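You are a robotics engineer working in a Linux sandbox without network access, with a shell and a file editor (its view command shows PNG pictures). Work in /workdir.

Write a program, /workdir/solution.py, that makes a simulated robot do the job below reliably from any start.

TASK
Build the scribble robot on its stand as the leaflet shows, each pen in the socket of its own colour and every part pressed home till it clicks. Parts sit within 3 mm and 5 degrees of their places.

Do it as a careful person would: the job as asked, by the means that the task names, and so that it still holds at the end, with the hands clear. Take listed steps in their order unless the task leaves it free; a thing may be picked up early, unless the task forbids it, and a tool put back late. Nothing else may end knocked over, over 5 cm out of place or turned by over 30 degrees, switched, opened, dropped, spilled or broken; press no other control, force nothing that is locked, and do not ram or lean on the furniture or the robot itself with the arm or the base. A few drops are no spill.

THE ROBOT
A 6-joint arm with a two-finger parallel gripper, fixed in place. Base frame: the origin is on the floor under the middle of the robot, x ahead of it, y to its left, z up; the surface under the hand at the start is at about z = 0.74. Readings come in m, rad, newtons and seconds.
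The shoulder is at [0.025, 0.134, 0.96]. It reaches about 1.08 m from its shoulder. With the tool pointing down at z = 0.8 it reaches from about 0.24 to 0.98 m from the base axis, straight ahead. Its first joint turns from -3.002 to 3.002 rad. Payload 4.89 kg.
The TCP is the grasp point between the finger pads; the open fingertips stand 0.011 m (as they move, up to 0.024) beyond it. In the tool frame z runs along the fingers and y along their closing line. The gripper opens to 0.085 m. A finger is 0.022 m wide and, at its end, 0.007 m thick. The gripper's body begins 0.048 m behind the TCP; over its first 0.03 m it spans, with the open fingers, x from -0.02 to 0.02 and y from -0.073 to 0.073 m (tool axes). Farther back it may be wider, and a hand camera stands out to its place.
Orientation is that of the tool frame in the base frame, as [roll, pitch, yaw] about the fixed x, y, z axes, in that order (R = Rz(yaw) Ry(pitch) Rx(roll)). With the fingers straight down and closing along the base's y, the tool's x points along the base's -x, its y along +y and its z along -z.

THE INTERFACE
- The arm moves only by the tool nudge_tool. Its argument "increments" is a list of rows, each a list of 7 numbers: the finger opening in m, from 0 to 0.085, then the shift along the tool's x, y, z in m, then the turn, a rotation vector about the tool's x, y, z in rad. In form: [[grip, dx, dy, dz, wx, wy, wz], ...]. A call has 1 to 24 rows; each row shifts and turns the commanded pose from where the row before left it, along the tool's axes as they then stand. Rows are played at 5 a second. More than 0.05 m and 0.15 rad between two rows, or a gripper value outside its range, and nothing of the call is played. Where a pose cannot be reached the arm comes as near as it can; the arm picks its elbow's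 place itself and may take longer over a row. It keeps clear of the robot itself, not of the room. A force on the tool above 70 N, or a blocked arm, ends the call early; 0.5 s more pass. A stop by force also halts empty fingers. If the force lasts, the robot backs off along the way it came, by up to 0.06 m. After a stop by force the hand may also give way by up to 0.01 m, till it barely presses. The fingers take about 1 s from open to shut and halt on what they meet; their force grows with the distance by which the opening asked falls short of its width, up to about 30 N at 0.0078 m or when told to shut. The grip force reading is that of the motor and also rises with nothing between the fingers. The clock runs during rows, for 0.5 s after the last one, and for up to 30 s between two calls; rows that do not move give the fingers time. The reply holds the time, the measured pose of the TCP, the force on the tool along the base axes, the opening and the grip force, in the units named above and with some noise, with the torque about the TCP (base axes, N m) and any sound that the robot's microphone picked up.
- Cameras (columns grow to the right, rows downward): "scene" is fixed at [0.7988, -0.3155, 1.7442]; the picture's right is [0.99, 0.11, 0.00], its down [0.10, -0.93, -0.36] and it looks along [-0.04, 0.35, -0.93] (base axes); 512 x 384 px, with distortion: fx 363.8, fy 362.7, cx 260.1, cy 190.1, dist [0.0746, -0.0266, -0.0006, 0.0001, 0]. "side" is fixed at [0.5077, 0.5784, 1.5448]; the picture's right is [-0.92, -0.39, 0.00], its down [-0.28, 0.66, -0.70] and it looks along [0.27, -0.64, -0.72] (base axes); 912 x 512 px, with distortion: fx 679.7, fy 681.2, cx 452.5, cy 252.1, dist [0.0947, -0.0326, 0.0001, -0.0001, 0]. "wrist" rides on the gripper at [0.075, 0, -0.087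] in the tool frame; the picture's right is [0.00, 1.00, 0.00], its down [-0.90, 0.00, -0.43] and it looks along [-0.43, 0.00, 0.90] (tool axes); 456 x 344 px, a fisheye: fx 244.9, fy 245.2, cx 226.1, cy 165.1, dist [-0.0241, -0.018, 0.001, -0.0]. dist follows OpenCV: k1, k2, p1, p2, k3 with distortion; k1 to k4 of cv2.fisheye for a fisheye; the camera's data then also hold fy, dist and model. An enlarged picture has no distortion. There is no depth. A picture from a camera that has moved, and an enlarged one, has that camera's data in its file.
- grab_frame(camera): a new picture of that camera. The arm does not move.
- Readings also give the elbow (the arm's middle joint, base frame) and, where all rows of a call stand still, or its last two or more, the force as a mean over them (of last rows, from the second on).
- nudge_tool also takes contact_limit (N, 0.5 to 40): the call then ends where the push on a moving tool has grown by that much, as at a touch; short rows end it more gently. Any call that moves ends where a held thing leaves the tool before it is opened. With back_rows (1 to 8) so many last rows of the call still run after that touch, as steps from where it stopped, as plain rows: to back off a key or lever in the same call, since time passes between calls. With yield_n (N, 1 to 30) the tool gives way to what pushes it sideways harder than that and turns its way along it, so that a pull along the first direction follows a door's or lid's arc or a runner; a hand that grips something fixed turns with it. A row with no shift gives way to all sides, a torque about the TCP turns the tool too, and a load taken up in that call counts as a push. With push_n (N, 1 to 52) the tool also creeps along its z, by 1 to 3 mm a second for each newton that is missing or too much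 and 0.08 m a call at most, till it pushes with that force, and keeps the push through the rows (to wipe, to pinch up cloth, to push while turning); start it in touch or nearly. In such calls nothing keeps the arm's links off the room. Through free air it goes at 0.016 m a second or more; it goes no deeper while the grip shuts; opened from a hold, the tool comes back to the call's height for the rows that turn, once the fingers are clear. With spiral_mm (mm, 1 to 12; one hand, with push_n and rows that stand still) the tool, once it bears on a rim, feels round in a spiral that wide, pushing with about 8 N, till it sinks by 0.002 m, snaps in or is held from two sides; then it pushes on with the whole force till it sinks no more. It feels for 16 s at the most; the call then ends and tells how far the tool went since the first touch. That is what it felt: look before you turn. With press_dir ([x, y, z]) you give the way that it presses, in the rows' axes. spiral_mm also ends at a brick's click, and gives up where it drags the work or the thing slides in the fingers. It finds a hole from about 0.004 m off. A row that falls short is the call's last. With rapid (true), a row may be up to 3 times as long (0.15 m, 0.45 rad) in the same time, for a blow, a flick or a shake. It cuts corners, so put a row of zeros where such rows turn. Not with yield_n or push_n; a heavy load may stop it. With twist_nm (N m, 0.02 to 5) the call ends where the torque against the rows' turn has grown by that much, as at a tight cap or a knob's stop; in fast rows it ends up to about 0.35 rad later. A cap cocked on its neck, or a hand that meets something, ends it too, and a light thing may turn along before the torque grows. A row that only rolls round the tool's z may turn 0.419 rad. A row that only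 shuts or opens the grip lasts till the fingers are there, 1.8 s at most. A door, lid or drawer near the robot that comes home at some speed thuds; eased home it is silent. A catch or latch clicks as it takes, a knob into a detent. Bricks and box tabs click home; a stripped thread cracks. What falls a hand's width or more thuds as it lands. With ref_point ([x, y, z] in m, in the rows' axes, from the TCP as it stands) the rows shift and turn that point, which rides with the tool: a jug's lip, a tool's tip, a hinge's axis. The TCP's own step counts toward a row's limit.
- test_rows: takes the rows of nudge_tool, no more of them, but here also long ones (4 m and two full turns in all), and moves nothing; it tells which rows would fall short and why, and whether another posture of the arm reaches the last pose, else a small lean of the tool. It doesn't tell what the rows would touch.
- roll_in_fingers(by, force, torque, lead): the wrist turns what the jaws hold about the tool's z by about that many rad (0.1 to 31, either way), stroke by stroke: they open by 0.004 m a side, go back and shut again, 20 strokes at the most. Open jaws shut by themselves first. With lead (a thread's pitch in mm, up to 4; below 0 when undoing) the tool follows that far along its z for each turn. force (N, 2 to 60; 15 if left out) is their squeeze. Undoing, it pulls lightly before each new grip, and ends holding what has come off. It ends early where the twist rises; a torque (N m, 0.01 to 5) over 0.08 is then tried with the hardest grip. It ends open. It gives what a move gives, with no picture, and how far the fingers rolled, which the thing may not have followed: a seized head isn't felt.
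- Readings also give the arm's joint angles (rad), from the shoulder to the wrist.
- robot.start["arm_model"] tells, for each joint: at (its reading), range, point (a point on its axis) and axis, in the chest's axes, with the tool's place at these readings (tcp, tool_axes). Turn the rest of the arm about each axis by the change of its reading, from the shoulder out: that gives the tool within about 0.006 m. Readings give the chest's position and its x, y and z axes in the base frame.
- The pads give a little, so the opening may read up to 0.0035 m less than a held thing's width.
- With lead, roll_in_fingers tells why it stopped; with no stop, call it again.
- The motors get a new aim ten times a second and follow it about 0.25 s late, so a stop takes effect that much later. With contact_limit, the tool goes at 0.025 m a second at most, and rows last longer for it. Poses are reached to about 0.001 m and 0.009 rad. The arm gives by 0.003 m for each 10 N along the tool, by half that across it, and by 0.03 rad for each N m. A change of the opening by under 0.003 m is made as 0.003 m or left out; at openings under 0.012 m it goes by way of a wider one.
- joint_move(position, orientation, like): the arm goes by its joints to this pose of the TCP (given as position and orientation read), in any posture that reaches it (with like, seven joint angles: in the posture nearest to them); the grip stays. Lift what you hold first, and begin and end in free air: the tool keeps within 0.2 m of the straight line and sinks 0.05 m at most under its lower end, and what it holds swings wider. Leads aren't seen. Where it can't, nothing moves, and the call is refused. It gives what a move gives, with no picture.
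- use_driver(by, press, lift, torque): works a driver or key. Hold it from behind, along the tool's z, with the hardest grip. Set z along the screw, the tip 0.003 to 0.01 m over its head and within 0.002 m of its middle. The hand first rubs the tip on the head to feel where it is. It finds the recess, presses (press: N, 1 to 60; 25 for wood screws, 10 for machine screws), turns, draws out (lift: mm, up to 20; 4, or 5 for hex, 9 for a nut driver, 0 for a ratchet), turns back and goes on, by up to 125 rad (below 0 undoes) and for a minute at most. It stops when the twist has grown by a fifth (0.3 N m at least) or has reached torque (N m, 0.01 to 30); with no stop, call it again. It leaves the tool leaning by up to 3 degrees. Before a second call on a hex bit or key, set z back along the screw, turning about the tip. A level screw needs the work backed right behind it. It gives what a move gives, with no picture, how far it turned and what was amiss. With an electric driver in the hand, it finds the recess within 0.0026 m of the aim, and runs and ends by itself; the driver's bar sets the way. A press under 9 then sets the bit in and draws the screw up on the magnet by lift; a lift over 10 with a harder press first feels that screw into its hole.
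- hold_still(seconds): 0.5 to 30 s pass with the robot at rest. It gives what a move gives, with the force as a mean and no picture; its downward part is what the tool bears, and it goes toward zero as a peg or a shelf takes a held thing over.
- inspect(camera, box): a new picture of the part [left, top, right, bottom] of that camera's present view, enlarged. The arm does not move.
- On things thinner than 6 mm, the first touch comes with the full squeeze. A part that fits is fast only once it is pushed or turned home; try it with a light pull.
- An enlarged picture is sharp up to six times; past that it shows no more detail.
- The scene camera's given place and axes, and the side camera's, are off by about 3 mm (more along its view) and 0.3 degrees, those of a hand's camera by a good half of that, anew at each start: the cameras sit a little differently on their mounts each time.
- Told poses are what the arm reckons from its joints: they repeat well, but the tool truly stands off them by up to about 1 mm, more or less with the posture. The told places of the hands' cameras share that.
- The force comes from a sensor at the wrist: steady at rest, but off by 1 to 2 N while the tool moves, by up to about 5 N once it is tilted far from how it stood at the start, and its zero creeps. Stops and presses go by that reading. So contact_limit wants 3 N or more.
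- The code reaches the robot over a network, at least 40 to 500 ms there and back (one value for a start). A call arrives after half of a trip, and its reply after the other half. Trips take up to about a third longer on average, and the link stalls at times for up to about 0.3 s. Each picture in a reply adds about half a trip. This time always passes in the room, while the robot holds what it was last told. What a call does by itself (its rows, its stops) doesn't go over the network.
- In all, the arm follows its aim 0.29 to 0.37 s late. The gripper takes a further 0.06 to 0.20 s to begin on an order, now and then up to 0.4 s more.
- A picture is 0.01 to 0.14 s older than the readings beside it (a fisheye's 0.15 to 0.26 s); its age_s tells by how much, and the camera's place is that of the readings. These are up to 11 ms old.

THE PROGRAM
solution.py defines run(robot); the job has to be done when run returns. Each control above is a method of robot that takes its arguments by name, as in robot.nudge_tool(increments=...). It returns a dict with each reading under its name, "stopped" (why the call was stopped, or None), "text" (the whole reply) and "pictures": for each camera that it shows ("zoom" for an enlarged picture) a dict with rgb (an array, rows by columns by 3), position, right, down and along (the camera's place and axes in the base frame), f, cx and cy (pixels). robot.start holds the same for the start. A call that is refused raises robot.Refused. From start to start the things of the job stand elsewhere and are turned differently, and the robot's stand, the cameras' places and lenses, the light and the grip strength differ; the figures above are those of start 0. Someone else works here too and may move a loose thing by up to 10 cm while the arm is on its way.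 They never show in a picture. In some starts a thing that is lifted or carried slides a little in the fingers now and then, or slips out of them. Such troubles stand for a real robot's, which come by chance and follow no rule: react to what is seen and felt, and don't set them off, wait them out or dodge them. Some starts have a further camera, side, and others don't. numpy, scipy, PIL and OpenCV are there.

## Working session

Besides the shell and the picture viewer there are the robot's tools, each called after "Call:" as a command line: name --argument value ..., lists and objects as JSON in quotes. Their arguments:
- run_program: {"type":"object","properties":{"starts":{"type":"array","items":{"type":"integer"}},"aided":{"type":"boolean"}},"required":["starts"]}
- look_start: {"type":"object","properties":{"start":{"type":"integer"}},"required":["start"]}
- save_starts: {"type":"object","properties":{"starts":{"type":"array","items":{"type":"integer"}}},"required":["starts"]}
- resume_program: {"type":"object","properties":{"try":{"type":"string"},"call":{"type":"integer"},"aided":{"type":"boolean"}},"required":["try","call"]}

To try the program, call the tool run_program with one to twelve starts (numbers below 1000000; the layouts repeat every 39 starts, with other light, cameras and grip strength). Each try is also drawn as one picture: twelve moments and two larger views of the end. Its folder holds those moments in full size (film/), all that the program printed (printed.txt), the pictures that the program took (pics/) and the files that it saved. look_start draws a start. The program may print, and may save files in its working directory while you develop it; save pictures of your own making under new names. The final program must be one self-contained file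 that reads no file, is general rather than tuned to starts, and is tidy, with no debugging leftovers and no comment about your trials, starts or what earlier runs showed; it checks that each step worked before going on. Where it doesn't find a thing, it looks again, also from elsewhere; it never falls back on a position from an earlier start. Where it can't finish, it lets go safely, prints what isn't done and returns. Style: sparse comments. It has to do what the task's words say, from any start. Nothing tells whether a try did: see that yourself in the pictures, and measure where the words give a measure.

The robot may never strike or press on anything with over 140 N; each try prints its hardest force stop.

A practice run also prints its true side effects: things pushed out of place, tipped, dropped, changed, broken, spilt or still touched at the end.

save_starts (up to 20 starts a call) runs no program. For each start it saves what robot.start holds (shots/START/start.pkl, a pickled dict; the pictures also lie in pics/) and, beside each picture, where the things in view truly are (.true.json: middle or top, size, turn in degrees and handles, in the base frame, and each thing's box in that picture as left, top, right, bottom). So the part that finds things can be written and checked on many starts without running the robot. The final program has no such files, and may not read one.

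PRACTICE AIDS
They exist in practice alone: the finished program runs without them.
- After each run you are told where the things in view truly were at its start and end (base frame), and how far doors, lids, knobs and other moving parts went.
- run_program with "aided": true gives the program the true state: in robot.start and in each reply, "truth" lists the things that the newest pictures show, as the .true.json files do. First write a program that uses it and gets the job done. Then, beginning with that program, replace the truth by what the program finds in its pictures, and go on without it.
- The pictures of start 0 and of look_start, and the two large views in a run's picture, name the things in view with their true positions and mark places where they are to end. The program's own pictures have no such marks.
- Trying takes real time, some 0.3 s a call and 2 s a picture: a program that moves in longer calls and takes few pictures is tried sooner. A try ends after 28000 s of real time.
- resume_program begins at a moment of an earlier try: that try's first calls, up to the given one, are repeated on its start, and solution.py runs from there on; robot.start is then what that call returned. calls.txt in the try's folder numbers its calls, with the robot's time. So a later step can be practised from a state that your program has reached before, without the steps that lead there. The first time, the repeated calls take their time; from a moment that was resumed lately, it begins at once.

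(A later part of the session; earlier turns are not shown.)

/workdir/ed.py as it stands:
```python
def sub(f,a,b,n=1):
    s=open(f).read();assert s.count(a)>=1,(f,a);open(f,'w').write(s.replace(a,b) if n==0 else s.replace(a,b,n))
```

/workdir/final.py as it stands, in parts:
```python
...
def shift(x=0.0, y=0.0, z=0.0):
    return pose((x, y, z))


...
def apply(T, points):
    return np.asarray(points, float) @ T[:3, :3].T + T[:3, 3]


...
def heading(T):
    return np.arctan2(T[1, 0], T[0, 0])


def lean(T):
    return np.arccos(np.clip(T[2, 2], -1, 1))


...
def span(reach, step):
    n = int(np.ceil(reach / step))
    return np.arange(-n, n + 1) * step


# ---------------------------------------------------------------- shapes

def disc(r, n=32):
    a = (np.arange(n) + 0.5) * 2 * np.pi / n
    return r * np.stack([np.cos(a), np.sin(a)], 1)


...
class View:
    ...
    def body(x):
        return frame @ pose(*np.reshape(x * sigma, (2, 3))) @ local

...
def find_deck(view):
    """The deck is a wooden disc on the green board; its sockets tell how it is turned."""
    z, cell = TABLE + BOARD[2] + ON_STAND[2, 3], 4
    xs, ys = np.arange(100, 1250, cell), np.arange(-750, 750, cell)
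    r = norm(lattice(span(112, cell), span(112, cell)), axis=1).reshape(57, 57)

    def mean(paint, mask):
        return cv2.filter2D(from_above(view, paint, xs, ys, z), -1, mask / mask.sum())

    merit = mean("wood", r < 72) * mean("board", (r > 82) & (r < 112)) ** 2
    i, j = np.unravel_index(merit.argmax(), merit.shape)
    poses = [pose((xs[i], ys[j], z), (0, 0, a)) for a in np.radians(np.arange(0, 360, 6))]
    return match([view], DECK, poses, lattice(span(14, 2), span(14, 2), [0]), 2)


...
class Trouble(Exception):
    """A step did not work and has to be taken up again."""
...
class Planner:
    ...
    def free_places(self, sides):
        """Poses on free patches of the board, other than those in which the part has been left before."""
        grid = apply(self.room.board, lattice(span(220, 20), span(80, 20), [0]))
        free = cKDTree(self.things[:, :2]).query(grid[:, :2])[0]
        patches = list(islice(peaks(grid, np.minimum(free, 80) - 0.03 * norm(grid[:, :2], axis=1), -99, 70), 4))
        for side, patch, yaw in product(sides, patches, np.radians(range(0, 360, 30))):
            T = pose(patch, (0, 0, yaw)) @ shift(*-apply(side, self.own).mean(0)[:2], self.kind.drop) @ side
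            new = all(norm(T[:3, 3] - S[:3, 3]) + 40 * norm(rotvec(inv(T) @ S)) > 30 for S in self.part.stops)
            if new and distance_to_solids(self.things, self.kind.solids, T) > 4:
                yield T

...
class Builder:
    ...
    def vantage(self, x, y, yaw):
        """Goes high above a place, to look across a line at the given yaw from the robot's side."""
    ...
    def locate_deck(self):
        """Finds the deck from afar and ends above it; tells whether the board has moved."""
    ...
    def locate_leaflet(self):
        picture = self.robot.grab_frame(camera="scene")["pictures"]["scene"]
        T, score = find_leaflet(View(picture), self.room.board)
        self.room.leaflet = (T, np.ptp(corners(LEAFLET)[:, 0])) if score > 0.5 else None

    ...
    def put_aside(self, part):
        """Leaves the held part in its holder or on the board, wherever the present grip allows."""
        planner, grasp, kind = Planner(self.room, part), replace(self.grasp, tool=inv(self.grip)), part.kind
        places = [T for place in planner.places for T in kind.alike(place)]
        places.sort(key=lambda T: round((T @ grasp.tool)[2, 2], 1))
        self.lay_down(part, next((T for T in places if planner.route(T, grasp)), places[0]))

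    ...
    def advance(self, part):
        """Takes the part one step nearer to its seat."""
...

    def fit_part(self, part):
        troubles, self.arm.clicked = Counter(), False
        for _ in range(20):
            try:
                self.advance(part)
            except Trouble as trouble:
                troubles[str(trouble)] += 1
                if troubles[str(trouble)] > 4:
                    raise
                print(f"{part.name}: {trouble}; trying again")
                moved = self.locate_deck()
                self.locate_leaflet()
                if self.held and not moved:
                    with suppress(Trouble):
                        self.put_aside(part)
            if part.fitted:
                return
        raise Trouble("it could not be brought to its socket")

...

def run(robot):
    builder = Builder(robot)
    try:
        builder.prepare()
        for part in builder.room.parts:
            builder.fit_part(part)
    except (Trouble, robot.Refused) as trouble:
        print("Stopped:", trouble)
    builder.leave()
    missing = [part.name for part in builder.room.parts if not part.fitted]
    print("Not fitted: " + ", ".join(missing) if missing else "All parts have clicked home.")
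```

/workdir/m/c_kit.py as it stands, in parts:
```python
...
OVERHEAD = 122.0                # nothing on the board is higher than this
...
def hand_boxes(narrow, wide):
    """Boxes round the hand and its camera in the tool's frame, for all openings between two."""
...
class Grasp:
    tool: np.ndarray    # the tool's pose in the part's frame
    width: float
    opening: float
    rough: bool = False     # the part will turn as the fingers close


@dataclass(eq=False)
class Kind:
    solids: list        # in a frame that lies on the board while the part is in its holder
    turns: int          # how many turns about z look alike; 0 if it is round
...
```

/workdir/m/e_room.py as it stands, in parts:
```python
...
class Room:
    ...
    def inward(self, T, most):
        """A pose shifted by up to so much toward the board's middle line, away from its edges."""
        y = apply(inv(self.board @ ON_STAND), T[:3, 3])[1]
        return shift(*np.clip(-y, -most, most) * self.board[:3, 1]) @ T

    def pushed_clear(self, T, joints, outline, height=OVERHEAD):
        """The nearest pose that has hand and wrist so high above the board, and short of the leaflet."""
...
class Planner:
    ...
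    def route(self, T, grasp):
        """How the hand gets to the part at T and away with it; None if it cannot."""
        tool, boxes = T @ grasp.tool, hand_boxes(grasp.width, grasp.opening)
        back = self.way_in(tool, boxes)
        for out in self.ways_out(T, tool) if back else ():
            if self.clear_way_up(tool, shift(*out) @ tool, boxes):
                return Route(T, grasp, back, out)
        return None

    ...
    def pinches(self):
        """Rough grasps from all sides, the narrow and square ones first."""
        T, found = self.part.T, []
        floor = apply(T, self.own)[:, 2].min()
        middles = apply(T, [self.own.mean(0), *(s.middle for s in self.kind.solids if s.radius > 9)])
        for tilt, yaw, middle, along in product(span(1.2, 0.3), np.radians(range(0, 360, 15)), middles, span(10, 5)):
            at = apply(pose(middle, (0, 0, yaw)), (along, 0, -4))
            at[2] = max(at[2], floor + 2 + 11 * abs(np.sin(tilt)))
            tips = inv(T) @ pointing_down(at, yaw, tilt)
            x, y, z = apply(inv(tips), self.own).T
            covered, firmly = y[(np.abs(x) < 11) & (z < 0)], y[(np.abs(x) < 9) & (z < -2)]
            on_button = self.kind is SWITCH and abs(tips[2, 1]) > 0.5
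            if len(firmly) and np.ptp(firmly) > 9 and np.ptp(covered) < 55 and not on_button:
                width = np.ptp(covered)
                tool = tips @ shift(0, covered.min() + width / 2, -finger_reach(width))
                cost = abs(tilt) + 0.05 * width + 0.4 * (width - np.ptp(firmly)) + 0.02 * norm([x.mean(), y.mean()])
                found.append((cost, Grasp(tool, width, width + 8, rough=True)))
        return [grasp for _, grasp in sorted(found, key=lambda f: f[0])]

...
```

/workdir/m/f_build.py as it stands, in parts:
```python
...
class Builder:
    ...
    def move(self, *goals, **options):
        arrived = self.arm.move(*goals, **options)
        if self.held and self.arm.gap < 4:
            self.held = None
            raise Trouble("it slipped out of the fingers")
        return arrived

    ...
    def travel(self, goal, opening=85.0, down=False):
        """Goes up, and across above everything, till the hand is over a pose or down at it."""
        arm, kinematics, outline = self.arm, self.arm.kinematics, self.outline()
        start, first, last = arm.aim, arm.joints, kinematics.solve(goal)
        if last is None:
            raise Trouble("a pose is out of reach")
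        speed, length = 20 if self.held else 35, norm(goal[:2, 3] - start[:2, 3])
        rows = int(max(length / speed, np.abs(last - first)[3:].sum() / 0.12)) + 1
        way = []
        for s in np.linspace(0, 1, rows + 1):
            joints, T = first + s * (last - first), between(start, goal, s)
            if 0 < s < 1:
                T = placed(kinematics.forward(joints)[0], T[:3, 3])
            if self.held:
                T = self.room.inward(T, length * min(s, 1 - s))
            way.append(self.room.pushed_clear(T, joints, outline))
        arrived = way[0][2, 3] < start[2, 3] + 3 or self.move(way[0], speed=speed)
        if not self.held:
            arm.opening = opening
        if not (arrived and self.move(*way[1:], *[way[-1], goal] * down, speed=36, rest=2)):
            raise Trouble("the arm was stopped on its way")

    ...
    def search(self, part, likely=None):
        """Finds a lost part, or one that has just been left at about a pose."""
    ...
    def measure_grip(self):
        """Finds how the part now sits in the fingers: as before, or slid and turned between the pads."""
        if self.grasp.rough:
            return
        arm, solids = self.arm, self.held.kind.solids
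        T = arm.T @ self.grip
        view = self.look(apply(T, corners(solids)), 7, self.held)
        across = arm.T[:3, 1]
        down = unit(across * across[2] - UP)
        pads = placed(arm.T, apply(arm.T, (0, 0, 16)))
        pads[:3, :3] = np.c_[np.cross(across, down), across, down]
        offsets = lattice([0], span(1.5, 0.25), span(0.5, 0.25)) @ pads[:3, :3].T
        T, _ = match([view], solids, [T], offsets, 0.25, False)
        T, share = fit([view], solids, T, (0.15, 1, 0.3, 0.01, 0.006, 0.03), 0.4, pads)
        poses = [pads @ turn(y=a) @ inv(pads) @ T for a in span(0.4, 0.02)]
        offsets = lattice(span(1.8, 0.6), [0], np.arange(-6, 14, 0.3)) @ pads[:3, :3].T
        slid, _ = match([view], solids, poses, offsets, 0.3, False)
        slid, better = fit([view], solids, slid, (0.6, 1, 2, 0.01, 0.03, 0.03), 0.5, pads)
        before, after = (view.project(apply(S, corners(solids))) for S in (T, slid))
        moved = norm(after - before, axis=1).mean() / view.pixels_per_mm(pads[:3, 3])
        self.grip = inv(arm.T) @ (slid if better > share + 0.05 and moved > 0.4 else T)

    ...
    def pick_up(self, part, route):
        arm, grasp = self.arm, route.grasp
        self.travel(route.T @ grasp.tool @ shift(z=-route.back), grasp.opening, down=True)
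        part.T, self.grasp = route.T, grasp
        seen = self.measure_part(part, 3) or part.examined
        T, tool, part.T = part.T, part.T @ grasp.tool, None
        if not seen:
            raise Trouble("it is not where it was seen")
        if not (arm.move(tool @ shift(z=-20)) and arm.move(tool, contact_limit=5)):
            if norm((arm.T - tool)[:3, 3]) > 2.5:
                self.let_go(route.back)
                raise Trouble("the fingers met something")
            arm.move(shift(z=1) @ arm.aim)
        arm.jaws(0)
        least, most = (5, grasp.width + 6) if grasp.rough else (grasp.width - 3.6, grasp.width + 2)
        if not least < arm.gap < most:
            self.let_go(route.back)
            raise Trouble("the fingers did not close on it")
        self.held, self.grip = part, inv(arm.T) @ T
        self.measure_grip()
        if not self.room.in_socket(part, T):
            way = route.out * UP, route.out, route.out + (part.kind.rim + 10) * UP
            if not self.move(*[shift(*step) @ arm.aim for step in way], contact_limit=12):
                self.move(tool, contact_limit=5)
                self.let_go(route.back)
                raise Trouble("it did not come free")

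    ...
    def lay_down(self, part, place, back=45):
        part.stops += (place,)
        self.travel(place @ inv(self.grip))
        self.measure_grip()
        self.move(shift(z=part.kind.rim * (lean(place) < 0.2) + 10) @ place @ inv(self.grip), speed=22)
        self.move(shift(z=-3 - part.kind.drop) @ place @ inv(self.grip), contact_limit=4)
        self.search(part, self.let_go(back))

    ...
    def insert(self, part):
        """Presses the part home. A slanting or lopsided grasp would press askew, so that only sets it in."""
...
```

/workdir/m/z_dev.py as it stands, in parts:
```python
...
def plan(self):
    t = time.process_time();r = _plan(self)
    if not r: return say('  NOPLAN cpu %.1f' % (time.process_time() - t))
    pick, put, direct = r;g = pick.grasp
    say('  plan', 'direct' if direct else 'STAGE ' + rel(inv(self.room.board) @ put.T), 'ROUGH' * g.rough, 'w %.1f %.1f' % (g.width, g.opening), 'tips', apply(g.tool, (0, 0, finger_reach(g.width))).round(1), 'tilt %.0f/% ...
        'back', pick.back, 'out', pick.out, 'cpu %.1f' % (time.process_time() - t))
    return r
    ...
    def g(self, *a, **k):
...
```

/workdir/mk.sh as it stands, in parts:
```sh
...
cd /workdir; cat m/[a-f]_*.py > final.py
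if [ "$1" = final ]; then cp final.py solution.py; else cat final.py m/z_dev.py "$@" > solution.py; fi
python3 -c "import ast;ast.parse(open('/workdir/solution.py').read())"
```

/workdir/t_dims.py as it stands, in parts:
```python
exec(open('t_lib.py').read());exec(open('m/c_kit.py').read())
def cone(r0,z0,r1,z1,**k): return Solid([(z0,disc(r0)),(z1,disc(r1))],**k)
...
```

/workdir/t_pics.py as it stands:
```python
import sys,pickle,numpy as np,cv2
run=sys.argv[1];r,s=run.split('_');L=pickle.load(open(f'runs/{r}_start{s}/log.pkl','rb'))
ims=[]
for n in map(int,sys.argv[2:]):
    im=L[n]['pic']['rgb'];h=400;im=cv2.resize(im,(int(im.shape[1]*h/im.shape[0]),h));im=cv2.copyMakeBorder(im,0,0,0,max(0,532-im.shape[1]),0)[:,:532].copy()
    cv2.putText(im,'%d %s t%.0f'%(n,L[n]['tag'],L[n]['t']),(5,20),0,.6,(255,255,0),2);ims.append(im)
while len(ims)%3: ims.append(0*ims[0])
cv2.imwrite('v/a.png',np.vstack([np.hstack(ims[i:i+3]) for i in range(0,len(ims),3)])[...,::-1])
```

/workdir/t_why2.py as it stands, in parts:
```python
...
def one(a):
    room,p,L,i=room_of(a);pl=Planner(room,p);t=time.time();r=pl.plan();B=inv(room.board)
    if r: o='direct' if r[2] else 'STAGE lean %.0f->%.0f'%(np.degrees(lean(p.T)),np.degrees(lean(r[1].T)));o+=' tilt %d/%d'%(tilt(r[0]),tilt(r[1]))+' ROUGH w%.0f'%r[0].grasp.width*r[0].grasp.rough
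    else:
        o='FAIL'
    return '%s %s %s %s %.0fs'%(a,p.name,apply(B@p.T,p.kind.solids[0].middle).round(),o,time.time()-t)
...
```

View /workdir/v/a.png

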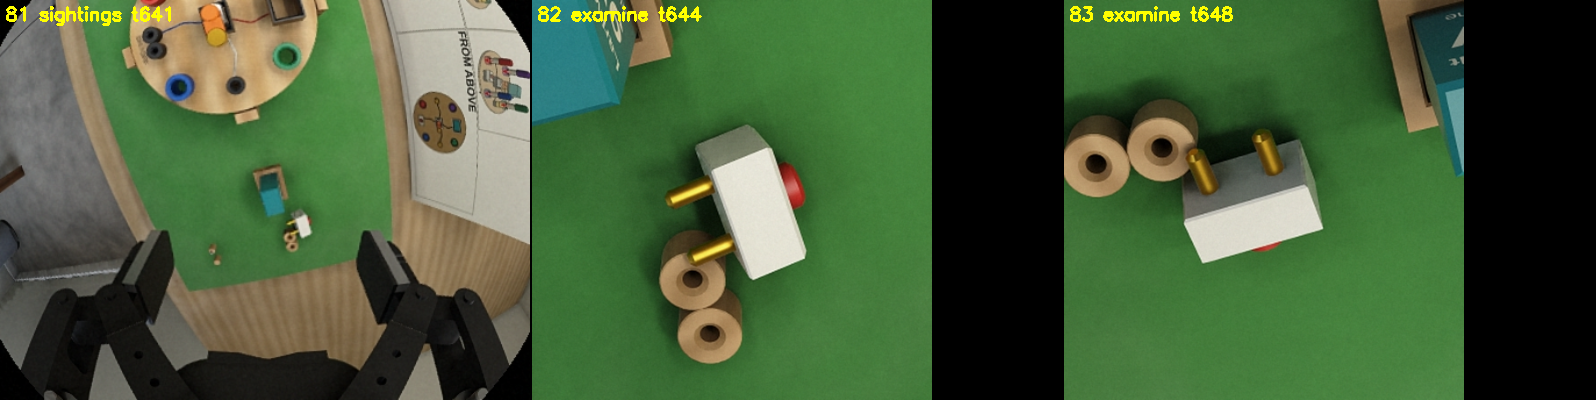

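```bash
cd /workdir && cat > /tmp/e2.py <<'EOF'
import sys;sys.path.insert(0,'/workdir')
from ed import sub
E,F,C='m/e_room.py','m/f_build.py','m/c_kit.py'
sub(C,'''    rough: bool = False     # the part will turn as the fingers close
''','''    swing: float = 0.0      # in a rough grasp the part turns as the fingers close, and may dangle this far

    @property
    def boxes(self):
        return hand_boxes(8 if self.swing else self.width, self.opening)
''')
sub(E,"tool, boxes = T @ grasp.tool, hand_boxes(grasp.width, grasp.opening)","tool, boxes = T @ grasp.tool, grasp.boxes")
sub(E,"found.append((cost, Grasp(tool, width, width + 8, rough=True)))","found.append((cost, Grasp(tool, width, width + 8, swing=norm([x, y, z], axis=0).max())))")
sub(F,"if self.grasp.rough:\n","if self.grasp.swing:\n")
sub(F,"if grasp.rough else","if grasp.swing else")
sub(F,'''            way.append(self.room.pushed_clear(T, joints, outline))''','''            way.append(self.room.pushed_clear(T, joints, outline, height))''')
sub(F,'''        speed, length = 20 if self.held else 35, norm(goal[:2, 3] - start[:2, 3])
''','''        speed, height = (20, OVERHEAD + self.grasp.swing) if self.held else (35, OVERHEAD)
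        length = norm(goal[:2, 3] - start[:2, 3])
''')
sub(F,'''        self.move(shift(z=part.kind.rim * (lean(place) < 0.2) + 10) @ place @ inv(self.grip), speed=22)
''','''        above = part.kind.rim * (lean(place) < 0.2) + self.grasp.swing + 10
        self.move(shift(z=above) @ place @ inv(self.grip), speed=22)
''')
sub('m/z_dev.py',"'ROUGH' * g.rough","'ROUGH' * bool(g.swing)")
sub('t_why2.py',"r[0].grasp.rough","bool(r[0].grasp.swing)")
EOF
python3 /tmp/e2.py && grep -n "rough" m/[a-f]_*.py; ./mk.sh; export OMP_NUM_THREADS=1 OPENBLAS_NUM_THREADS=1; python3 - <<'EOF' > /tmp/cases
import re,glob
for f in sorted(glob.glob('runs/02[3-6]*/trace.txt')):
    L=open(f).read().splitlines()
    for i,l in enumerate(L):
        if 'ROUGH' in l:
            ex=[x for x in L[:i] if 'EXAMINE' in x][-1]
            print(f.split('/')[1].replace('start','')+':'+re.search(r'#(\d+)',ex)[1])
EOF
python3 t_why2.py $(cat /tmp/cases)
```

```text
m/a_geom.py:108:    """A convex body lofted through outlines at rising heights, with marks on its top."""
m/c_kit.py:52:    swing: float = 0.0      # in a rough grasp the part turns as the fingers close, and may dangle this far
m/c_kit.py:230:            roughness = (colours - face @ np.linalg.pinv(face) @ colours).std()
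m/c_kit.py:231:            vote += sign * facing ** 2 * np.clip(np.log(roughness / 3 + 0.01), -1, 1)
m/d_arm.py:81:        """Goes through the poses in straight lines; False if something stopped it."""
m/f_build.py:457:        raise Trouble("it could not be brought to its socket")
023_46:85 first lamp [-106.   -4.    7.] STAGE lean 90->90 tilt 10/10 2s
023_46:122 battery [197. -14.  14.] STAGE lean 90->90 tilt 0/0 ROUGH w33 2s
023_55:153 switch [259.  58.   8.] STAGE lean 90->90 tilt 34/34 ROUGH w28 20s
023_63:43 weight [ -45. -104.    6.] STAGE lean 90->0 tilt 60/30 1s
023_63:172 first lamp [-43. -11.  66.] STAGE lean 92->92 tilt 17/17 ROUGH w18 5s
024_60:119 battery [259.  -2.  13.] STAGE lean 90->90 tilt 17/17 ROUGH w19 9s
024_73:91 second lamp [-67. -15.   7.] FAIL 7s
026_113:94 first lamp [-20.  -3.  66.] STAGE lean 90->90 tilt 0/0 ROUGH w15 4s
026_113:162 second lamp [-76.  35.   7.] STAGE lean 91->91 tilt 17/17 ROUGH w24 6s
026_114:53 switch [367. -56. -17.] STAGE lean 91->91 tilt 17/17 ROUGH w28 17s
026_115:104 second lamp [-97.  33.   7.] STAGE lean 90->90 tilt 0/0 ROUGH w32 3s
026_115:165 purple pen [-62. -66.   8.] STAGE lean 88->88 tilt 0/0 ROUGH w18 11s
026_116:118 first lamp [-125.   31.    7.] STAGE lean 90->90 tilt 0/0 ROUGH w22 2s
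026_116:272 green pen [-214.  -21.    8.] STAGE lean 88->88 tilt 52/52 ROUGH w18 11s
026_116:289 green pen [-220.  -14.    8.] FAIL 12s
026_116:298 green pen [-225.   -3.    8.] FAIL 12s
026_116:323 blue pen [-58. -53.   8.] STAGE lean 88->88 tilt 0/0 ROUGH w17 12s
026_117:59 switch [235. -25.  11.] STAGE lean 153->153 tilt 34/34 ROUGH w20 16s
026_117:125 second lamp [-111.   24.    7.] STAGE lean 90->90 tilt 0/0 ROUGH w27 3s
026_117:154 battery [174.  58.   8.] FAIL 23s
026_118:88 first lamp [-150.  -46.    7.] STAGE lean 91->91 tilt 0/0 ROUGH w17 2s
026_119:50 switch [244. -56.   8.] STAGE lean 90->90 tilt 0/0 ROUGH w28 4s
026_119:81 first lamp [-32.  17.  66.] STAGE lean 90->90 tilt 0/0 ROUGH w21 4s
026_119:262 blue pen [41. 26. 68.] FAIL 33s
026_120:214 green pen [ 0. 37. 68.] STAGE lean 88->88 tilt 0/0 ROUGH w12 18s
```

```bash
cd /workdir && cat > /tmp/e3.py <<'EOF'
import sys;sys.path.insert(0,'/workdir')
from ed import sub
E,F,C='m/e_room.py','m/f_build.py','m/c_kit.py'
sub(C,'''    width: float
    opening: float
    swing: float = 0.0      # in a rough grasp the part turns as the fingers close, and may dangle this far

    @property
    def boxes(self):
        return hand_boxes(8 if self.swing else self.width, self.opening)
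''','''    width: float        # what the fingers close to
    opening: float
    swing: float = 0.0  # in a rough grasp the part turns as the fingers close, and may dangle this far
''')
sub(E,"tool, boxes = T @ grasp.tool, grasp.boxes","tool, boxes = T @ grasp.tool, hand_boxes(grasp.width, grasp.opening)")
sub(E,'''        floor = apply(T, self.own)[:, 2].min()
''','''        floor, slimmest = apply(T, self.own)[:, 2].min(), min(width for *_, width in self.kind.holds)
''')
sub(E,"found.append((cost, Grasp(tool, width, width + 8, swing=norm([x, y, z], axis=0).max())))","found.append((cost, Grasp(tool, slimmest, width + 8, swing=norm([x, y, z], axis=0).max())))")
sub(F,'''        least, most = (5, grasp.width + 6) if grasp.swing else (grasp.width - 3.6, grasp.width + 2)
        if not least < arm.gap < most:
''','''        if not grasp.width - 3.6 < arm.gap < (grasp.opening - 2 if grasp.swing else grasp.width + 2):
''')
sub(F,"self.room.inward(T, length * min(s, 1 - s))","self.room.inward(T, 0.7 * length * min(s, 1 - s))")
sub('t_why2.py',"r[0].grasp.width*","(r[0].grasp.opening-8)*")
EOF
python3 /tmp/e3.py && ./mk.sh; export OMP_NUM_THREADS=1 OPENBLAS_NUM_THREADS=1; python3 t_why2.py 024_73:91 026_116:272 026_116:289 026_116:298 026_117:154 026_119:262 026_120:214 026_119:81 026_115:104 026_116:323;  python3 t_pics.py 026_116 270 271 272 273 296 298
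```

```text
024_73:91 second lamp [-67. -15.   7.] FAIL 6s
026_116:272 green pen [-214.  -21.    8.] STAGE lean 88->88 tilt 52/52 ROUGH w18 11s
026_116:289 green pen [-220.  -14.    8.] FAIL 11s
026_116:298 green pen [-225.   -3.    8.] FAIL 12s
026_117:154 battery [174.  58.   8.] FAIL 23s
026_119:262 blue pen [41. 26. 68.] FAIL 34s
026_120:214 green pen [ 0. 37. 68.] STAGE lean 88->88 tilt 0/0 ROUGH w12 19s
026_119:81 first lamp [-32.  17.  66.] STAGE lean 90->90 tilt 0/0 ROUGH w21 4s
026_115:104 second lamp [-97.  33.   7.] STAGE lean 90->90 tilt 0/0 ROUGH w32 3s
026_116:323 blue pen [-58. -53.   8.] STAGE lean 88->88 tilt 0/0 ROUGH w17 11s
```

View /workdir/v/a.png

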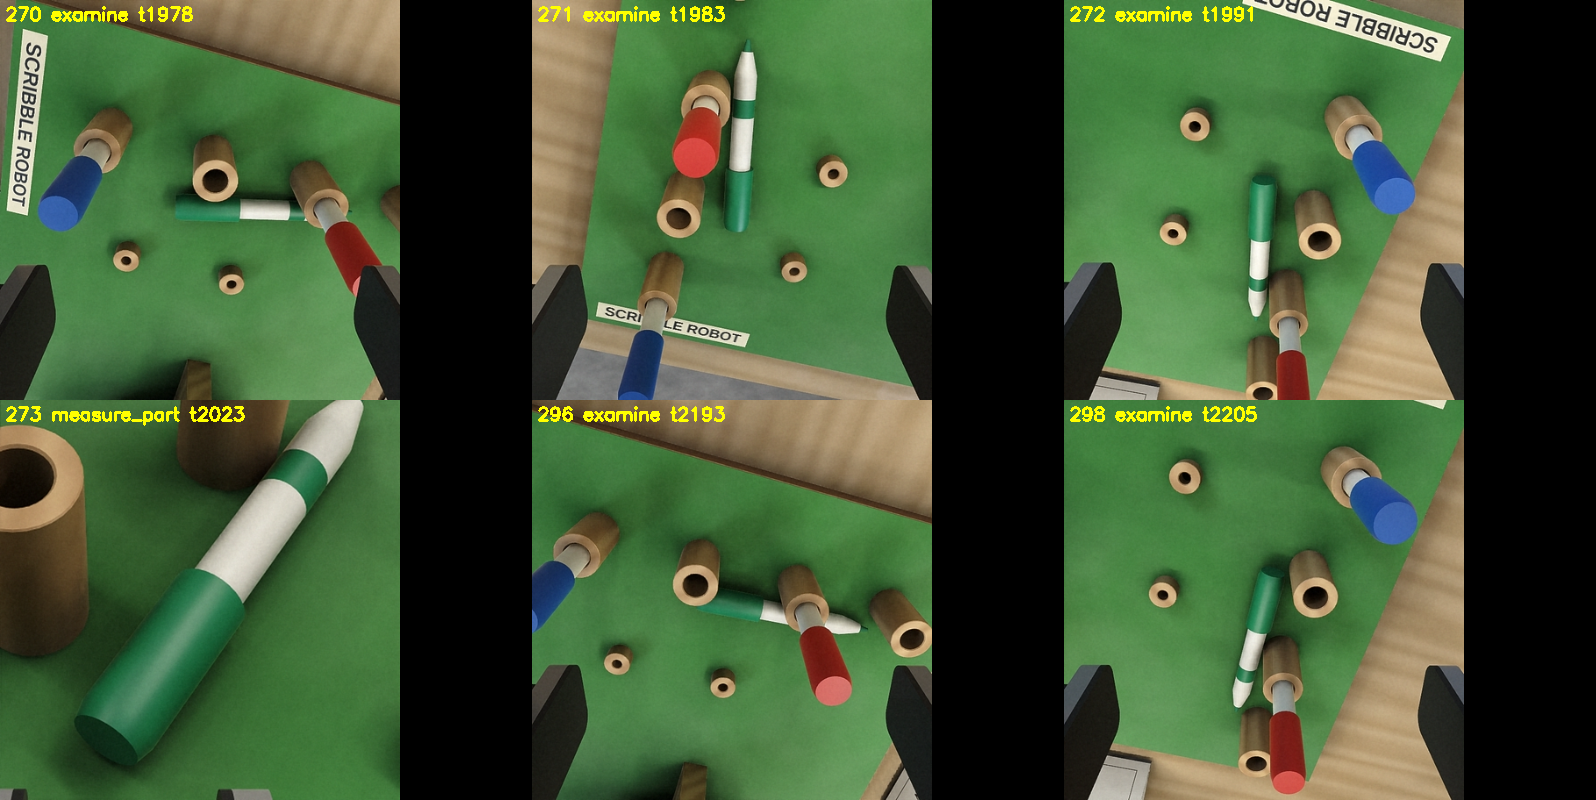

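```bash
cd /workdir && cat > /tmp/e4.py <<'EOF'
import sys;sys.path.insert(0,'/workdir')
from ed import sub
E,F,C='m/e_room.py','m/f_build.py','m/c_kit.py'
sub(E,'''        floor, slimmest = apply(T, self.own)[:, 2].min(), min(width for *_, width in self.kind.holds)
''','''        body = apply(T, self.own)
        floor, slimmest = body[:, 2].min(), np.ptp(body[:, :2] @ disc(1).T, axis=0).min()
''')
sub(E,"found.append((cost, Grasp(tool, slimmest, width + 8, swing=norm([x, y, z], axis=0).max())))","found.append((cost, Grasp(tool, min(width, slimmest) - 3, width + 8, norm([x, y, z], axis=0).max())))")
sub(F,"self.room.inward(T, 0.7 * length * min(s, 1 - s))","self.room.inward(T, max(length * min(s, 1 - s) - 25, 0))")
EOF
python3 /tmp/e4.py && ./mk.sh; export OMP_NUM_THREADS=1 OPENBLAS_NUM_THREADS=1; python3 t_why2.py 024_73:91 026_116:272 026_116:289 026_116:298 026_117:154 026_119:262 026_120:214 026_119:81 026_115:104 026_116:323; grep -n "def pinches" -A22 final.py
```

```text
024_73:91 second lamp [-67. -15.   7.] FAIL 7s
026_116:272 green pen [-214.  -21.    8.] STAGE lean 88->88 tilt 52/52 ROUGH w18 12s
026_116:289 green pen [-220.  -14.    8.] FAIL 12s
026_116:298 green pen [-225.   -3.    8.] FAIL 13s
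026_117:154 battery [174.  58.   8.] STAGE lean 90->90 tilt 17/17 ROUGH w33 20s
026_119:262 blue pen [41. 26. 68.] FAIL 32s
026_120:214 green pen [ 0. 37. 68.] STAGE lean 88->88 tilt 0/0 ROUGH w12 18s
026_119:81 first lamp [-32.  17.  66.] STAGE lean 90->90 tilt 0/0 ROUGH w21 4s
026_115:104 second lamp [-97.  33.   7.] STAGE lean 90->90 tilt 0/0 ROUGH w32 3s
026_116:323 blue pen [-58. -53.   8.] STAGE lean 88->88 tilt 0/0 ROUGH w17 13s
1070:    def pinches(self):
1071-        """Rough grasps from all sides, the narrow and square ones first."""
1072-        T, found = self.part.T, []
1073-        body = apply(T, self.own)
1074-        floor, slimmest = body[:, 2].min(), np.ptp(body[:, :2] @ disc(1).T, axis=0).min()
1075-        middles = apply(T, [self.own.mean(0), *(s.middle for s in self.kind.solids if s.radius > 9)])
1076-        for tilt, yaw, middle, along in product(span(1.2, 0.3), np.radians(range(0, 360, 15)), middles, span(10, 5)):
1077-            at = apply(pose(middle, (0, 0, yaw)), (along, 0, -4))
1078-            at[2] = max(at[2], floor + 2 + 11 * abs(np.sin(tilt)))
1079-            tips = inv(T) @ pointing_down(at, yaw, tilt)
1080-            x, y, z = apply(inv(tips), self.own).T
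1081-            covered, firmly = y[(np.abs(x) < 11) & (z < 0)], y[(np.abs(x) < 9) & (z < -2)]
1082-            on_button = self.kind is SWITCH and abs(tips[2, 1]) > 0.5
1083-            if len(firmly) and np.ptp(firmly) > 9 and np.ptp(covered) < 55 and not on_button:
1084-                width = np.ptp(covered)
1085-                tool = tips @ shift(0, covered.min() + width / 2, -finger_reach(width))
1086-                cost = abs(tilt) + 0.05 * width + 0.4 * (width - np.ptp(firmly)) + 0.02 * norm([x.mean(), y.mean()])
1087-                found.append((cost, Grasp(tool, min(width, slimmest) - 3, width + 8, norm([x, y, z], axis=0).max())))
1088-        return [grasp for _, grasp in sorted(found, key=lambda f: f[0])]
1089-
1090-    def pinch_out(self):
1091-        """Routes that take the part, just as it lies, to where there is more room."""
1092-        T = self.part.T
```

```bash
cd /workdir && cat > /tmp/e5.py <<'EOF'
import sys;sys.path.insert(0,'/workdir')
from ed import sub
E,F,C='m/e_room.py','m/f_build.py','m/c_kit.py'
s=open(F).read()
a=s.index('    def fit_part(self, part):');b=s.index('def run(robot):')
s=s[:a]+'''    def take_stock(self):
        """After a trouble: looks where things now stand, and puts a held part down to take it afresh."""
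        moved = self.locate_deck()
        self.locate_leaflet()
        if self.held and not moved:
            self.put_aside(self.held)

    def fit_part(self, part):
        troubles, upset, self.arm.clicked = Counter(), False, False
        for _ in range(20):
            try:
                if upset:
                    self.take_stock()
                self.advance(part)
                upset = False
            except Trouble as trouble:
                troubles[str(trouble)] += 1
                if troubles[str(trouble)] > 4:
                    raise
                print(f"{part.name}: {trouble}; trying again")
                upset = True
            if part.fitted:
                return
        raise Trouble("it could not be brought to its socket")

    def leave(self):
        with suppress(Trouble, self.robot.Refused):
            if self.held:
                self.put_aside(self.held)
        with suppress(Trouble, self.robot.Refused):
            if self.room.board is not None:
                self.vantage(*apply(self.room.board, (0, -120, 0))[:2], heading(self.room.board))


'''+s[b:]
open(F,'w').write(s)
sub(E,'''                found.append((cost, Grasp(tool, min(width, slimmest) - 3, width + 8, norm([x, y, z], axis=0).max())))
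''','''                swing = norm([x, y, z], axis=0).max()
                found.append((cost, Grasp(tool, min(width, slimmest) - 3, width + 8, swing)))
''')
sub(E,'''        T, found = self.part.T, []
        body = apply(T, self.own)
''','''        T, body, found = self.part.T, apply(self.part.T, self.own), []
''')
sub(E,'''        for tilt, yaw, middle, along in product(span(1.2, 0.3), np.radians(range(0, 360, 15)), middles, span(10, 5)):
''','''        for tilt, yaw, middle, along in product(span(1.2, 0.3), all_round(15), middles, span(10, 5)):
''')
sub('m/a_geom.py','''    return np.arange(-n, n + 1) * step
''','''    return np.arange(-n, n + 1) * step


def all_round(degrees):
    return np.radians(range(0, 360, degrees))
''')
sub(E,"np.radians(range(0, 360, 30))","all_round(30)",0)
sub(F,"np.radians(range(0, 360, 30))","all_round(30)",0)
sub(C,"np.radians(np.arange(0, 360, 6))","all_round(6)",0)
sub(C,"np.radians(range(0, 360, 15))","all_round(15)",0)
EOF
python3 /tmp/e5.py && ./mk.sh m/y_drop.py; grep -n "radians" final.py
```

```text
91:    return np.radians(range(0, 360, degrees))
544:        return [T @ turn(z=level + a) for a in sorted(np.radians(range(-150, 181, 30)), key=abs)]
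550:        tilts = np.radians(np.arange(-175, 181, 5))
666:    yaws = np.radians(np.arange(-90, 360 / kind.turns - 90, 15)) if kind.turns else [0]
```

Call:
run_program --starts '[115,116,119,121,122,123,124,125]'

```text
start 115: the program ran to its end; ended at 2365 s after 909 calls; force stops 0; side effects: none; picture: runs/027_start115/film.png
truly, at the start (base frame, m): red felt pen middle [0.665, 0.269, 0.819], turned -45.0 degrees; blue felt pen middle [0.58, 0.184, 0.819], turned -45.0 degrees; green felt pen middle [0.708, 0.311, 0.819], turned -45.0 degrees; purple felt pen middle [0.623, 0.226, 0.819], turned -45.0 degrees; shaker motor middle [0.87, -0.099, 0.782], turned -45.0 degrees; off-centre weight middle [0.926, -0.155, 0.781], turned -45.0 degrees; teal block battery middle [0.937, -0.039, 0.789], turned -45.0 degrees; plug-in switch middle [0.993, -0.088, 0.78], turned -45.0 degrees; plug-in lamp middle [0.654, 0.145, 0.783], turned -45.0 degrees; plug-in lamp middle [0.704, 0.194, 0.783], turned -45.0 degrees
truly, at the end (base frame, m): red felt pen middle [0.76, 0.079, 0.82], turned -80.0 degrees; blue felt pen middle [0.818, 0.018, 0.82], turned -46.0 degrees; green felt pen middle [0.878, 0.076, 0.82], turned 164.0 degrees; purple felt pen middle [0.821, 0.137, 0.82], turned -47.0 degrees; shaker motor middle [0.819, 0.078, 0.841], turned -46.0 degrees; off-centre weight middle [0.825, 0.071, 0.857], turned -46.0 degrees; teal block battery middle [0.855, 0.112, 0.848], turned -47.0 degrees; plug-in switch middle [0.781, 0.042, 0.839], turned -47.0 degrees; plug-in lamp middle [0.782, 0.117, 0.842], turned 77.0 degrees; plug-in lamp middle [0.856, 0.039, 0.842], turned -87.0 degrees; round deck middle [0.819, 0.078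, 0.829], turned -46.0 degrees; scribble robot board middle [0.813, 0.071, 0.782], turned -45.0 degrees
dropped 10 troubles 11
slid 0 snaps 10 cpu 538

start 116: the program ran to its end; ended at 2234 s after 890 calls; force stops 0; side effects: none; picture: runs/027_start116/film.png
truly, at the start (base frame, m): red felt pen middle [0.63, 0.163, 0.819], turned -45.0 degrees; blue felt pen middle [0.545, 0.078, 0.819], turned -45.0 degrees; green felt pen middle [0.672, 0.205, 0.819], turned -45.0 degrees; purple felt pen middle [0.587, 0.12, 0.819], turned -45.0 degrees; shaker motor middle [0.834, -0.205, 0.782], turned -45.0 degrees; off-centre weight middle [0.89, -0.261, 0.781], turned -45.0 degrees; teal block battery middle [0.902, -0.145, 0.789], turned -45.0 degrees; plug-in switch middle [0.958, -0.194, 0.78], turned -45.0 degrees; plug-in lamp middle [0.619, 0.039, 0.783], turned -45.0 degrees; plug-in lamp middle [0.668, 0.088, 0.783], turned -45.0 degrees; round deck middle [0.785, -0.028, 0.829], turned -45.0 degrees; scribble robot board middle [0.778, -0.035, 0.782], turned -45.0 degrees
truly, at the end (base frame, m): red felt pen middle [0.725, -0.027, 0.82], turned -55.0 degrees; blue felt pen middle [0.784, -0.087, 0.82], turned 116.0 degrees; green felt pen middle [0.844, -0.028, 0.82], turned -108.0 degrees; purple felt pen middle [0.785, 0.032, 0.82], turned 78.0 degrees; shaker motor middle [0.784, -0.028, 0.841], turned 135.0 degrees; off-centre weight middle [0.791, -0.034, 0.857], turned -46.0 degrees; teal block battery middle [0.864, -0.041, 0.774], turned -58.0 degrees; plug-in switch middle [0.826, -0.12, 0.773], turned 118.0 degrees; plug-in lamp middle [0.746, 0.011, 0.842], turned 79.0 degrees; plug-in lamp middle [0.822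, -0.066, 0.842], turned -85.0 degrees; round deck middle [0.784, -0.028, 0.829], turned -45.0 degrees; scribble robot board middle [0.778, -0.035, 0.782], turned -45.0 degrees
FAILED switch the hand cannot get at it
FAILED battery the hand cannot get at it
dropped 10 troubles 22
slid 0 snaps 8 cpu 675

start 119: the program ran to its end; ended at 1431 s after 699 calls; force stops 0; side effects: none; picture: runs/027_start119/film.png
truly, at the start (base frame, m): red felt pen middle [0.63, 0.163, 0.819], turned -45.0 degrees; blue felt pen middle [0.545, 0.078, 0.819], turned -45.0 degrees; green felt pen middle [0.672, 0.205, 0.819], turned -45.0 degrees; purple felt pen middle [0.587, 0.12, 0.819], turned -45.0 degrees; shaker motor middle [0.834, -0.205, 0.782], turned -45.0 degrees; off-centre weight middle [0.89, -0.261, 0.781], turned -45.0 degrees; teal block battery middle [0.902, -0.145, 0.789], turned -45.0 degrees; plug-in switch middle [0.958, -0.194, 0.78], turned -45.0 degrees; plug-in lamp middle [0.619, 0.039, 0.783], turned -45.0 degrees; plug-in lamp middle [0.668, 0.088, 0.783], turned -45.0 degrees
truly, at the end (base frame, m): red felt pen middle [0.726, -0.029, 0.82], turned 125.0 degrees; blue felt pen middle [0.786, -0.088, 0.82], turned 170.0 degrees; green felt pen middle [0.845, -0.028, 0.82], turned 71.0 degrees; purple felt pen middle [0.785, 0.031, 0.82], turned -18.0 degrees; shaker motor middle [0.786, -0.028, 0.841], turned -44.0 degrees; off-centre weight middle [0.792, -0.035, 0.857], turned -44.0 degrees; teal block battery middle [0.82, 0.007, 0.848], turned -44.0 degrees; plug-in switch middle [0.94, -0.174, 0.778], turned -54.0 degrees; plug-in lamp middle [0.747, 0.009, 0.842], turned -68.0 degrees; plug-in lamp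 middle [0.824, -0.066, 0.842], turned -14.0 degrees; round deck middle [0.786, -0.028, 0.829], turned -44.0 degrees; scribble robot board middle [0.778, -0.035, 0.782], turned -45.0 degrees
FAILED switch the hand cannot get at it
dropped 10 troubles 16
slid 3 snaps 9 cpu 347

start 121: the program ran to its end; ended at 459 s after 149 calls; force stops 0; side effects: none; picture: runs/027_start121/film.png
truly, at the start (base frame, m): red felt pen middle [0.524, 0.198, 0.819], turned -45.0 degrees; blue felt pen middle [0.439, 0.113, 0.819], turned -45.0 degrees; green felt pen middle [0.566, 0.24, 0.819], turned -45.0 degrees; purple felt pen middle [0.481, 0.155, 0.819], turned -45.0 degrees; shaker motor middle [0.728, -0.17, 0.782], turned -45.0 degrees; off-centre weight middle [0.784, -0.226, 0.781], turned -45.0 degrees; teal block battery middle [0.795, -0.11, 0.789], turned -45.0 degrees; plug-in switch middle [0.852, -0.159, 0.78], turned -45.0 degrees; plug-in lamp middle [0.513, 0.074, 0.783], turned -45.0 degrees; plug-in lamp middle [0.562, 0.124, 0.783], turned -45.0 degrees; round deck middle [0.679, 0.007, 0.829], turned -45.0 degrees; scribble robot board middle [0.672, 0.0, 0.782], turned -45.0 degrees; scribble robot leaflet middle [0.912, 0.209, 0.873], turned -43.0 degrees
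truly, at the end (base frame, m): red felt pen middle [0.523, 0.198, 0.819], turned -45.0 degrees; blue felt pen middle [0.438, 0.113, 0.819], turned -45.0 degrees; green felt pen middle [0.566, 0.24, 0.819], turned -45.0 degrees; purple felt pen middle [0.481, 0.156, 0.819], turned -45.0 degrees; shaker motor middle [0.71, 0.016, 0.831], turned 36.0 degrees; off-centre weight middle [0.784, -0.226, 0.781], turned -45.0 degrees; teal block battery middle [0.795, -0.11, 0.789], turned -45.0 degrees; plug-in switch middle [0.852, -0.159, 0.78], turned -45.0 degrees; plug-in lamp middle [0.513, 0.074, 0.783], turned -45.0 degrees; plug-in lamp middle [0.562, 0.124, 0.783], turned -45.0 degrees; round deck middle [0.68, 0.007, 0.829], turned -44.0 degrees; scribble robot board middle [0.672, 0.0, 0.782], turned -45.0 degrees
FAILED motor the hand cannot get at it
dropped 1 troubles 7
slid 0 snaps 0 cpu 277

start 122: the program ran to its end; ended at 1929 s after 848 calls; force stops 0; side effects: none; picture: runs/027_start122/film.png
truly, at the start (base frame, m): red felt pen middle [0.594, 0.127, 0.819], turned -45.0 degrees; blue felt pen middle [0.51, 0.042, 0.819], turned -45.0 degrees; green felt pen middle [0.637, 0.17, 0.819], turned -45.0 degrees; purple felt pen middle [0.552, 0.085, 0.819], turned -45.0 degrees; shaker motor middle [0.799, -0.24, 0.782], turned -45.0 degrees; off-centre weight middle [0.855, -0.296, 0.781], turned -45.0 degrees; teal block battery middle [0.866, -0.18, 0.789], turned -45.0 degrees; plug-in switch middle [0.923, -0.23, 0.78], turned -45.0 degrees; plug-in lamp middle [0.583, 0.004, 0.783], turned -45.0 degrees; plug-in lamp middle [0.633, 0.053, 0.783], turned -45.0 degrees
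truly, at the end (base frame, m): red felt pen middle [0.689, -0.062, 0.82], turned 167.0 degrees; blue felt pen middle [0.747, -0.123, 0.82], turned 99.0 degrees; green felt pen middle [0.808, -0.065, 0.82], turned -156.0 degrees; purple felt pen middle [0.75, -0.004, 0.82], turned 2.0 degrees; shaker motor middle [0.748, -0.064, 0.841], turned 133.0 degrees; off-centre weight middle [0.755, -0.07, 0.857], turned -47.0 degrees; teal block battery middle [0.785, -0.029, 0.849], turned -47.0 degrees; plug-in switch middle [0.71, -0.099, 0.839], turned 133.0 degrees; plug-in lamp middle [0.711, -0.024, 0.842], turned 122.0 degrees; plug-in lamp middle [0.75, -0.097, 0.831], turned 39.0 degrees; round deck middle [0.748, -0.064, 0.829], turned -47.0 degrees; scribble robot board middle [0.742, -0.071, 0.782], turned -45.0 degrees
FAILED first lamp the hand cannot get at it
dropped 10 troubles 16
slid 3 snaps 9 cpu 518

start 123: the program ran to its end; ended at 2126 s after 891 calls; force stops 0; side effects: none; picture: runs/027_start123/film.png
truly, at the start (base frame, m): red felt pen middle [0.665, 0.198, 0.819], turned -45.0 degrees; blue felt pen middle [0.58, 0.113, 0.819], turned -45.0 degrees; green felt pen middle [0.708, 0.24, 0.819], turned -45.0 degrees; purple felt pen middle [0.623, 0.155, 0.819], turned -45.0 degrees; shaker motor middle [0.87, -0.17, 0.782], turned -45.0 degrees; off-centre weight middle [0.926, -0.226, 0.781], turned -45.0 degrees; teal block battery middle [0.937, -0.11, 0.789], turned -45.0 degrees; plug-in switch middle [0.993, -0.159, 0.78], turned -45.0 degrees; plug-in lamp middle [0.654, 0.074, 0.783], turned -45.0 degrees; plug-in lamp middle [0.704, 0.124, 0.783], turned -45.0 degrees
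truly, at the end (base frame, m): red felt pen middle [0.761, 0.008, 0.82], turned 100.0 degrees; blue felt pen middle [0.819, -0.052, 0.82], turned 26.0 degrees; green felt pen middle [0.88, 0.007, 0.82], turned 160.0 degrees; purple felt pen middle [0.821, 0.067, 0.82], turned -34.0 degrees; shaker motor middle [0.82, 0.008, 0.841], turned 134.0 degrees; off-centre weight middle [0.827, 0.001, 0.857], turned -46.0 degrees; teal block battery middle [0.856, 0.043, 0.848], turned -46.0 degrees; plug-in switch middle [0.783, -0.029, 0.839], turned -46.0 degrees; plug-in lamp middle [0.782, 0.046, 0.842], turned -81.0 degrees; plug-in lamp middle [0.858, -0.031, 0.842], turned 146.0 degrees; round deck middle [0.82, 0.008, 0.829], turned -46.0 degrees; scribble robot board middle [0.813, 0.0, 0.782], turned -45.0 degrees
dropped 10 troubles 12
slid 6 snaps 10 cpu 532

start 124: the program ran to its end; ended at 2560 s after 1031 calls; force stops 0; side effects: none; picture: runs/027_start124/film.png
truly, at the start (base frame, m): red felt pen middle [0.665, 0.269, 0.819], turned -45.0 degrees; blue felt pen middle [0.58, 0.184, 0.819], turned -45.0 degrees; green felt pen middle [0.708, 0.311, 0.819], turned -45.0 degrees; purple felt pen middle [0.623, 0.226, 0.819], turned -45.0 degrees; shaker motor middle [0.87, -0.099, 0.782], turned -45.0 degrees; off-centre weight middle [0.926, -0.155, 0.781], turned -45.0 degrees; teal block battery middle [0.937, -0.039, 0.789], turned -45.0 degrees; plug-in switch middle [0.993, -0.088, 0.78], turned -45.0 degrees; plug-in lamp middle [0.654, 0.145, 0.783], turned -45.0 degrees; plug-in lamp middle [0.704, 0.194, 0.783], turned -45.0 degrees
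truly, at the end (base frame, m): red felt pen middle [0.761, 0.079, 0.82], turned -175.0 degrees; blue felt pen middle [0.82, 0.019, 0.82], turned 55.0 degrees; green felt pen middle [0.88, 0.078, 0.82], turned 103.0 degrees; purple felt pen middle [0.821, 0.138, 0.82], turned 178.0 degrees; shaker motor middle [0.82, 0.079, 0.841], turned -46.0 degrees; off-centre weight middle [0.827, 0.072, 0.857], turned -45.0 degrees; teal block battery middle [0.856, 0.114, 0.848], turned 134.0 degrees; plug-in switch middle [0.783, 0.042, 0.839], turned -45.0 degrees; plug-in lamp middle [0.783, 0.117, 0.842], turned 55.0 degrees; plug-in lamp middle [0.858, 0.04, 0.842], turned -132.0 degrees; round deck middle [0.82, 0.079, 0.829], turned -46.0 degrees; scribble robot board middle [0.813, 0.071, 0.782], turned -45.0 degrees
dropped 10 troubles 13
slid 8 snaps 10 cpu 723

start 125: the program ran to its end; ended at 1953 s after 834 calls; force stops 0; side effects: none; picture: runs/027_start125/film.png
truly, at the start (base frame, m): red felt pen middle [0.63, 0.092, 0.819], turned -45.0 degrees; blue felt pen middle [0.545, 0.007, 0.819], turned -45.0 degrees; green felt pen middle [0.672, 0.134, 0.819], turned -45.0 degrees; purple felt pen middle [0.587, 0.049, 0.819], turned -45.0 degrees; shaker motor middle [0.834, -0.276, 0.782], turned -45.0 degrees; off-centre weight middle [0.89, -0.332, 0.781], turned -45.0 degrees; teal block battery middle [0.902, -0.216, 0.789], turned -45.0 degrees; plug-in switch middle [0.958, -0.265, 0.78], turned -45.0 degrees; plug-in lamp middle [0.619, -0.032, 0.783], turned -45.0 degrees; plug-in lamp middle [0.668, 0.018, 0.783], turned -45.0 degrees
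truly, at the end (base frame, m): red felt pen middle [0.726, -0.098, 0.82], turned 142.0 degrees; blue felt pen middle [0.785, -0.158, 0.82], turned -169.0 degrees; green felt pen middle [0.693, 0.127, 0.772], turned -41.0 degrees; purple felt pen middle [0.719, 0.197, 0.762], turned 152.0 degrees; shaker motor middle [0.785, -0.098, 0.841], turned -45.0 degrees; off-centre weight middle [0.792, -0.105, 0.857], turned -45.0 degrees; teal block battery middle [0.821, -0.063, 0.848], turned 135.0 degrees; plug-in switch middle [0.748, -0.135, 0.839], turned -45.0 degrees; plug-in lamp middle [0.747, -0.06, 0.842], turned 145.0 degrees; plug-in lamp middle [0.823, -0.136, 0.842], turned 27.0 degrees; round deck middle [0.785, -0.098, 0.829], turned -45.0 degrees; scribble robot board middle [0.778, -0.106, 0.782], turned -45.0 degrees
FAILED purple pen the hand cannot get at it
FAILED green pen the fingers met something
dropped 10 troubles 20
slid 2 snaps 8 cpu 581
```

```bash
cd /workdir && python3 - <<'EOF'
import re,glob,pickle,numpy as np,cv2
ims=[]
for f in sorted(glob.glob('runs/027*/trace.txt')):
    L=open(f).read().splitlines()
    for i,l in enumerate(L):
        if l.startswith('FAILED'):
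            ex=[x for x in L[:i] if 'EXAMINE' in x][-1];n=int(re.search(r'#(\d+)',ex)[1]);print(f.split('/')[1],l,re.sub(' +',' ',ex))
            G=pickle.load(open(f.replace('trace.txt','log.pkl'),'rb'))
            for k in (n-1,n):
                im=cv2.resize(G[k]['pic']['rgb'],(380,380));cv2.putText(im,f.split('/')[1][-3:]+':%d'%k,(5,20),0,.7,(255,255,0),2);ims.append(im)
while len(ims)%4: ims.append(0*ims[0])
cv2.imwrite('v/a.png',np.vstack([np.hstack(ims[i:i+4]) for i in range(0,len(ims),4)])[...,::-1])
EOF
```

```text
027_start116 FAILED switch the hand cannot get at it  #111 EXAMINE [ 95. -25. 11.] n 3 low -0.3 score 0.70 [ 94.68 -22.45 7.84] axis [ 0.3 0.95 -0. ] cpu 18.0
027_start116 FAILED battery the hand cannot get at it  #205 EXAMINE [75. 65. 5.] n 3 low -0.7 score 0.68 [64.89 55.24 8.15] axis [-0.23 -0.97 -0.01] cpu 12.5
027_start119 FAILED switch the hand cannot get at it  #81 EXAMINE [210. 20. 17.] n 2 low 0.7 score 0.66 [213.96 20.5 14.02] axis [0.14 0.99 0.01] cpu 7.3
027_start121 FAILED motor the hand cannot get at it  #59 EXAMINE [20. 40. 71.] n 3 low 58.3 score 0.73 [ 8.56 39.42 65.97] axis [-0.99 0.15 -0. ] cpu 13.5
027_start122 FAILED first lamp the hand cannot get at it  #117 EXAMINE [ 20. -20. 71.] n 3 low 58.8 score 0.71 [ 26.44 -18.85 65.81] axis [-1. 0.09 -0.01] cpu 13.1
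027_start125 FAILED purple pen the hand cannot get at it  #184 EXAMINE [-250. 195. -13.] n 2 low -24.7 score 0.89 [-249.06 191.68 -11.32] axis [-0.03 0.93 -0.36] cpu 7.3
027_start125 FAILED green pen the fingers met something  #231 EXAMINE [-230. 140. 5.] n 3 low -0.1 score 0.87 [-231.4 138.47 8.68] axis [-0.18 0.98 0.04] cpu 13.8
```

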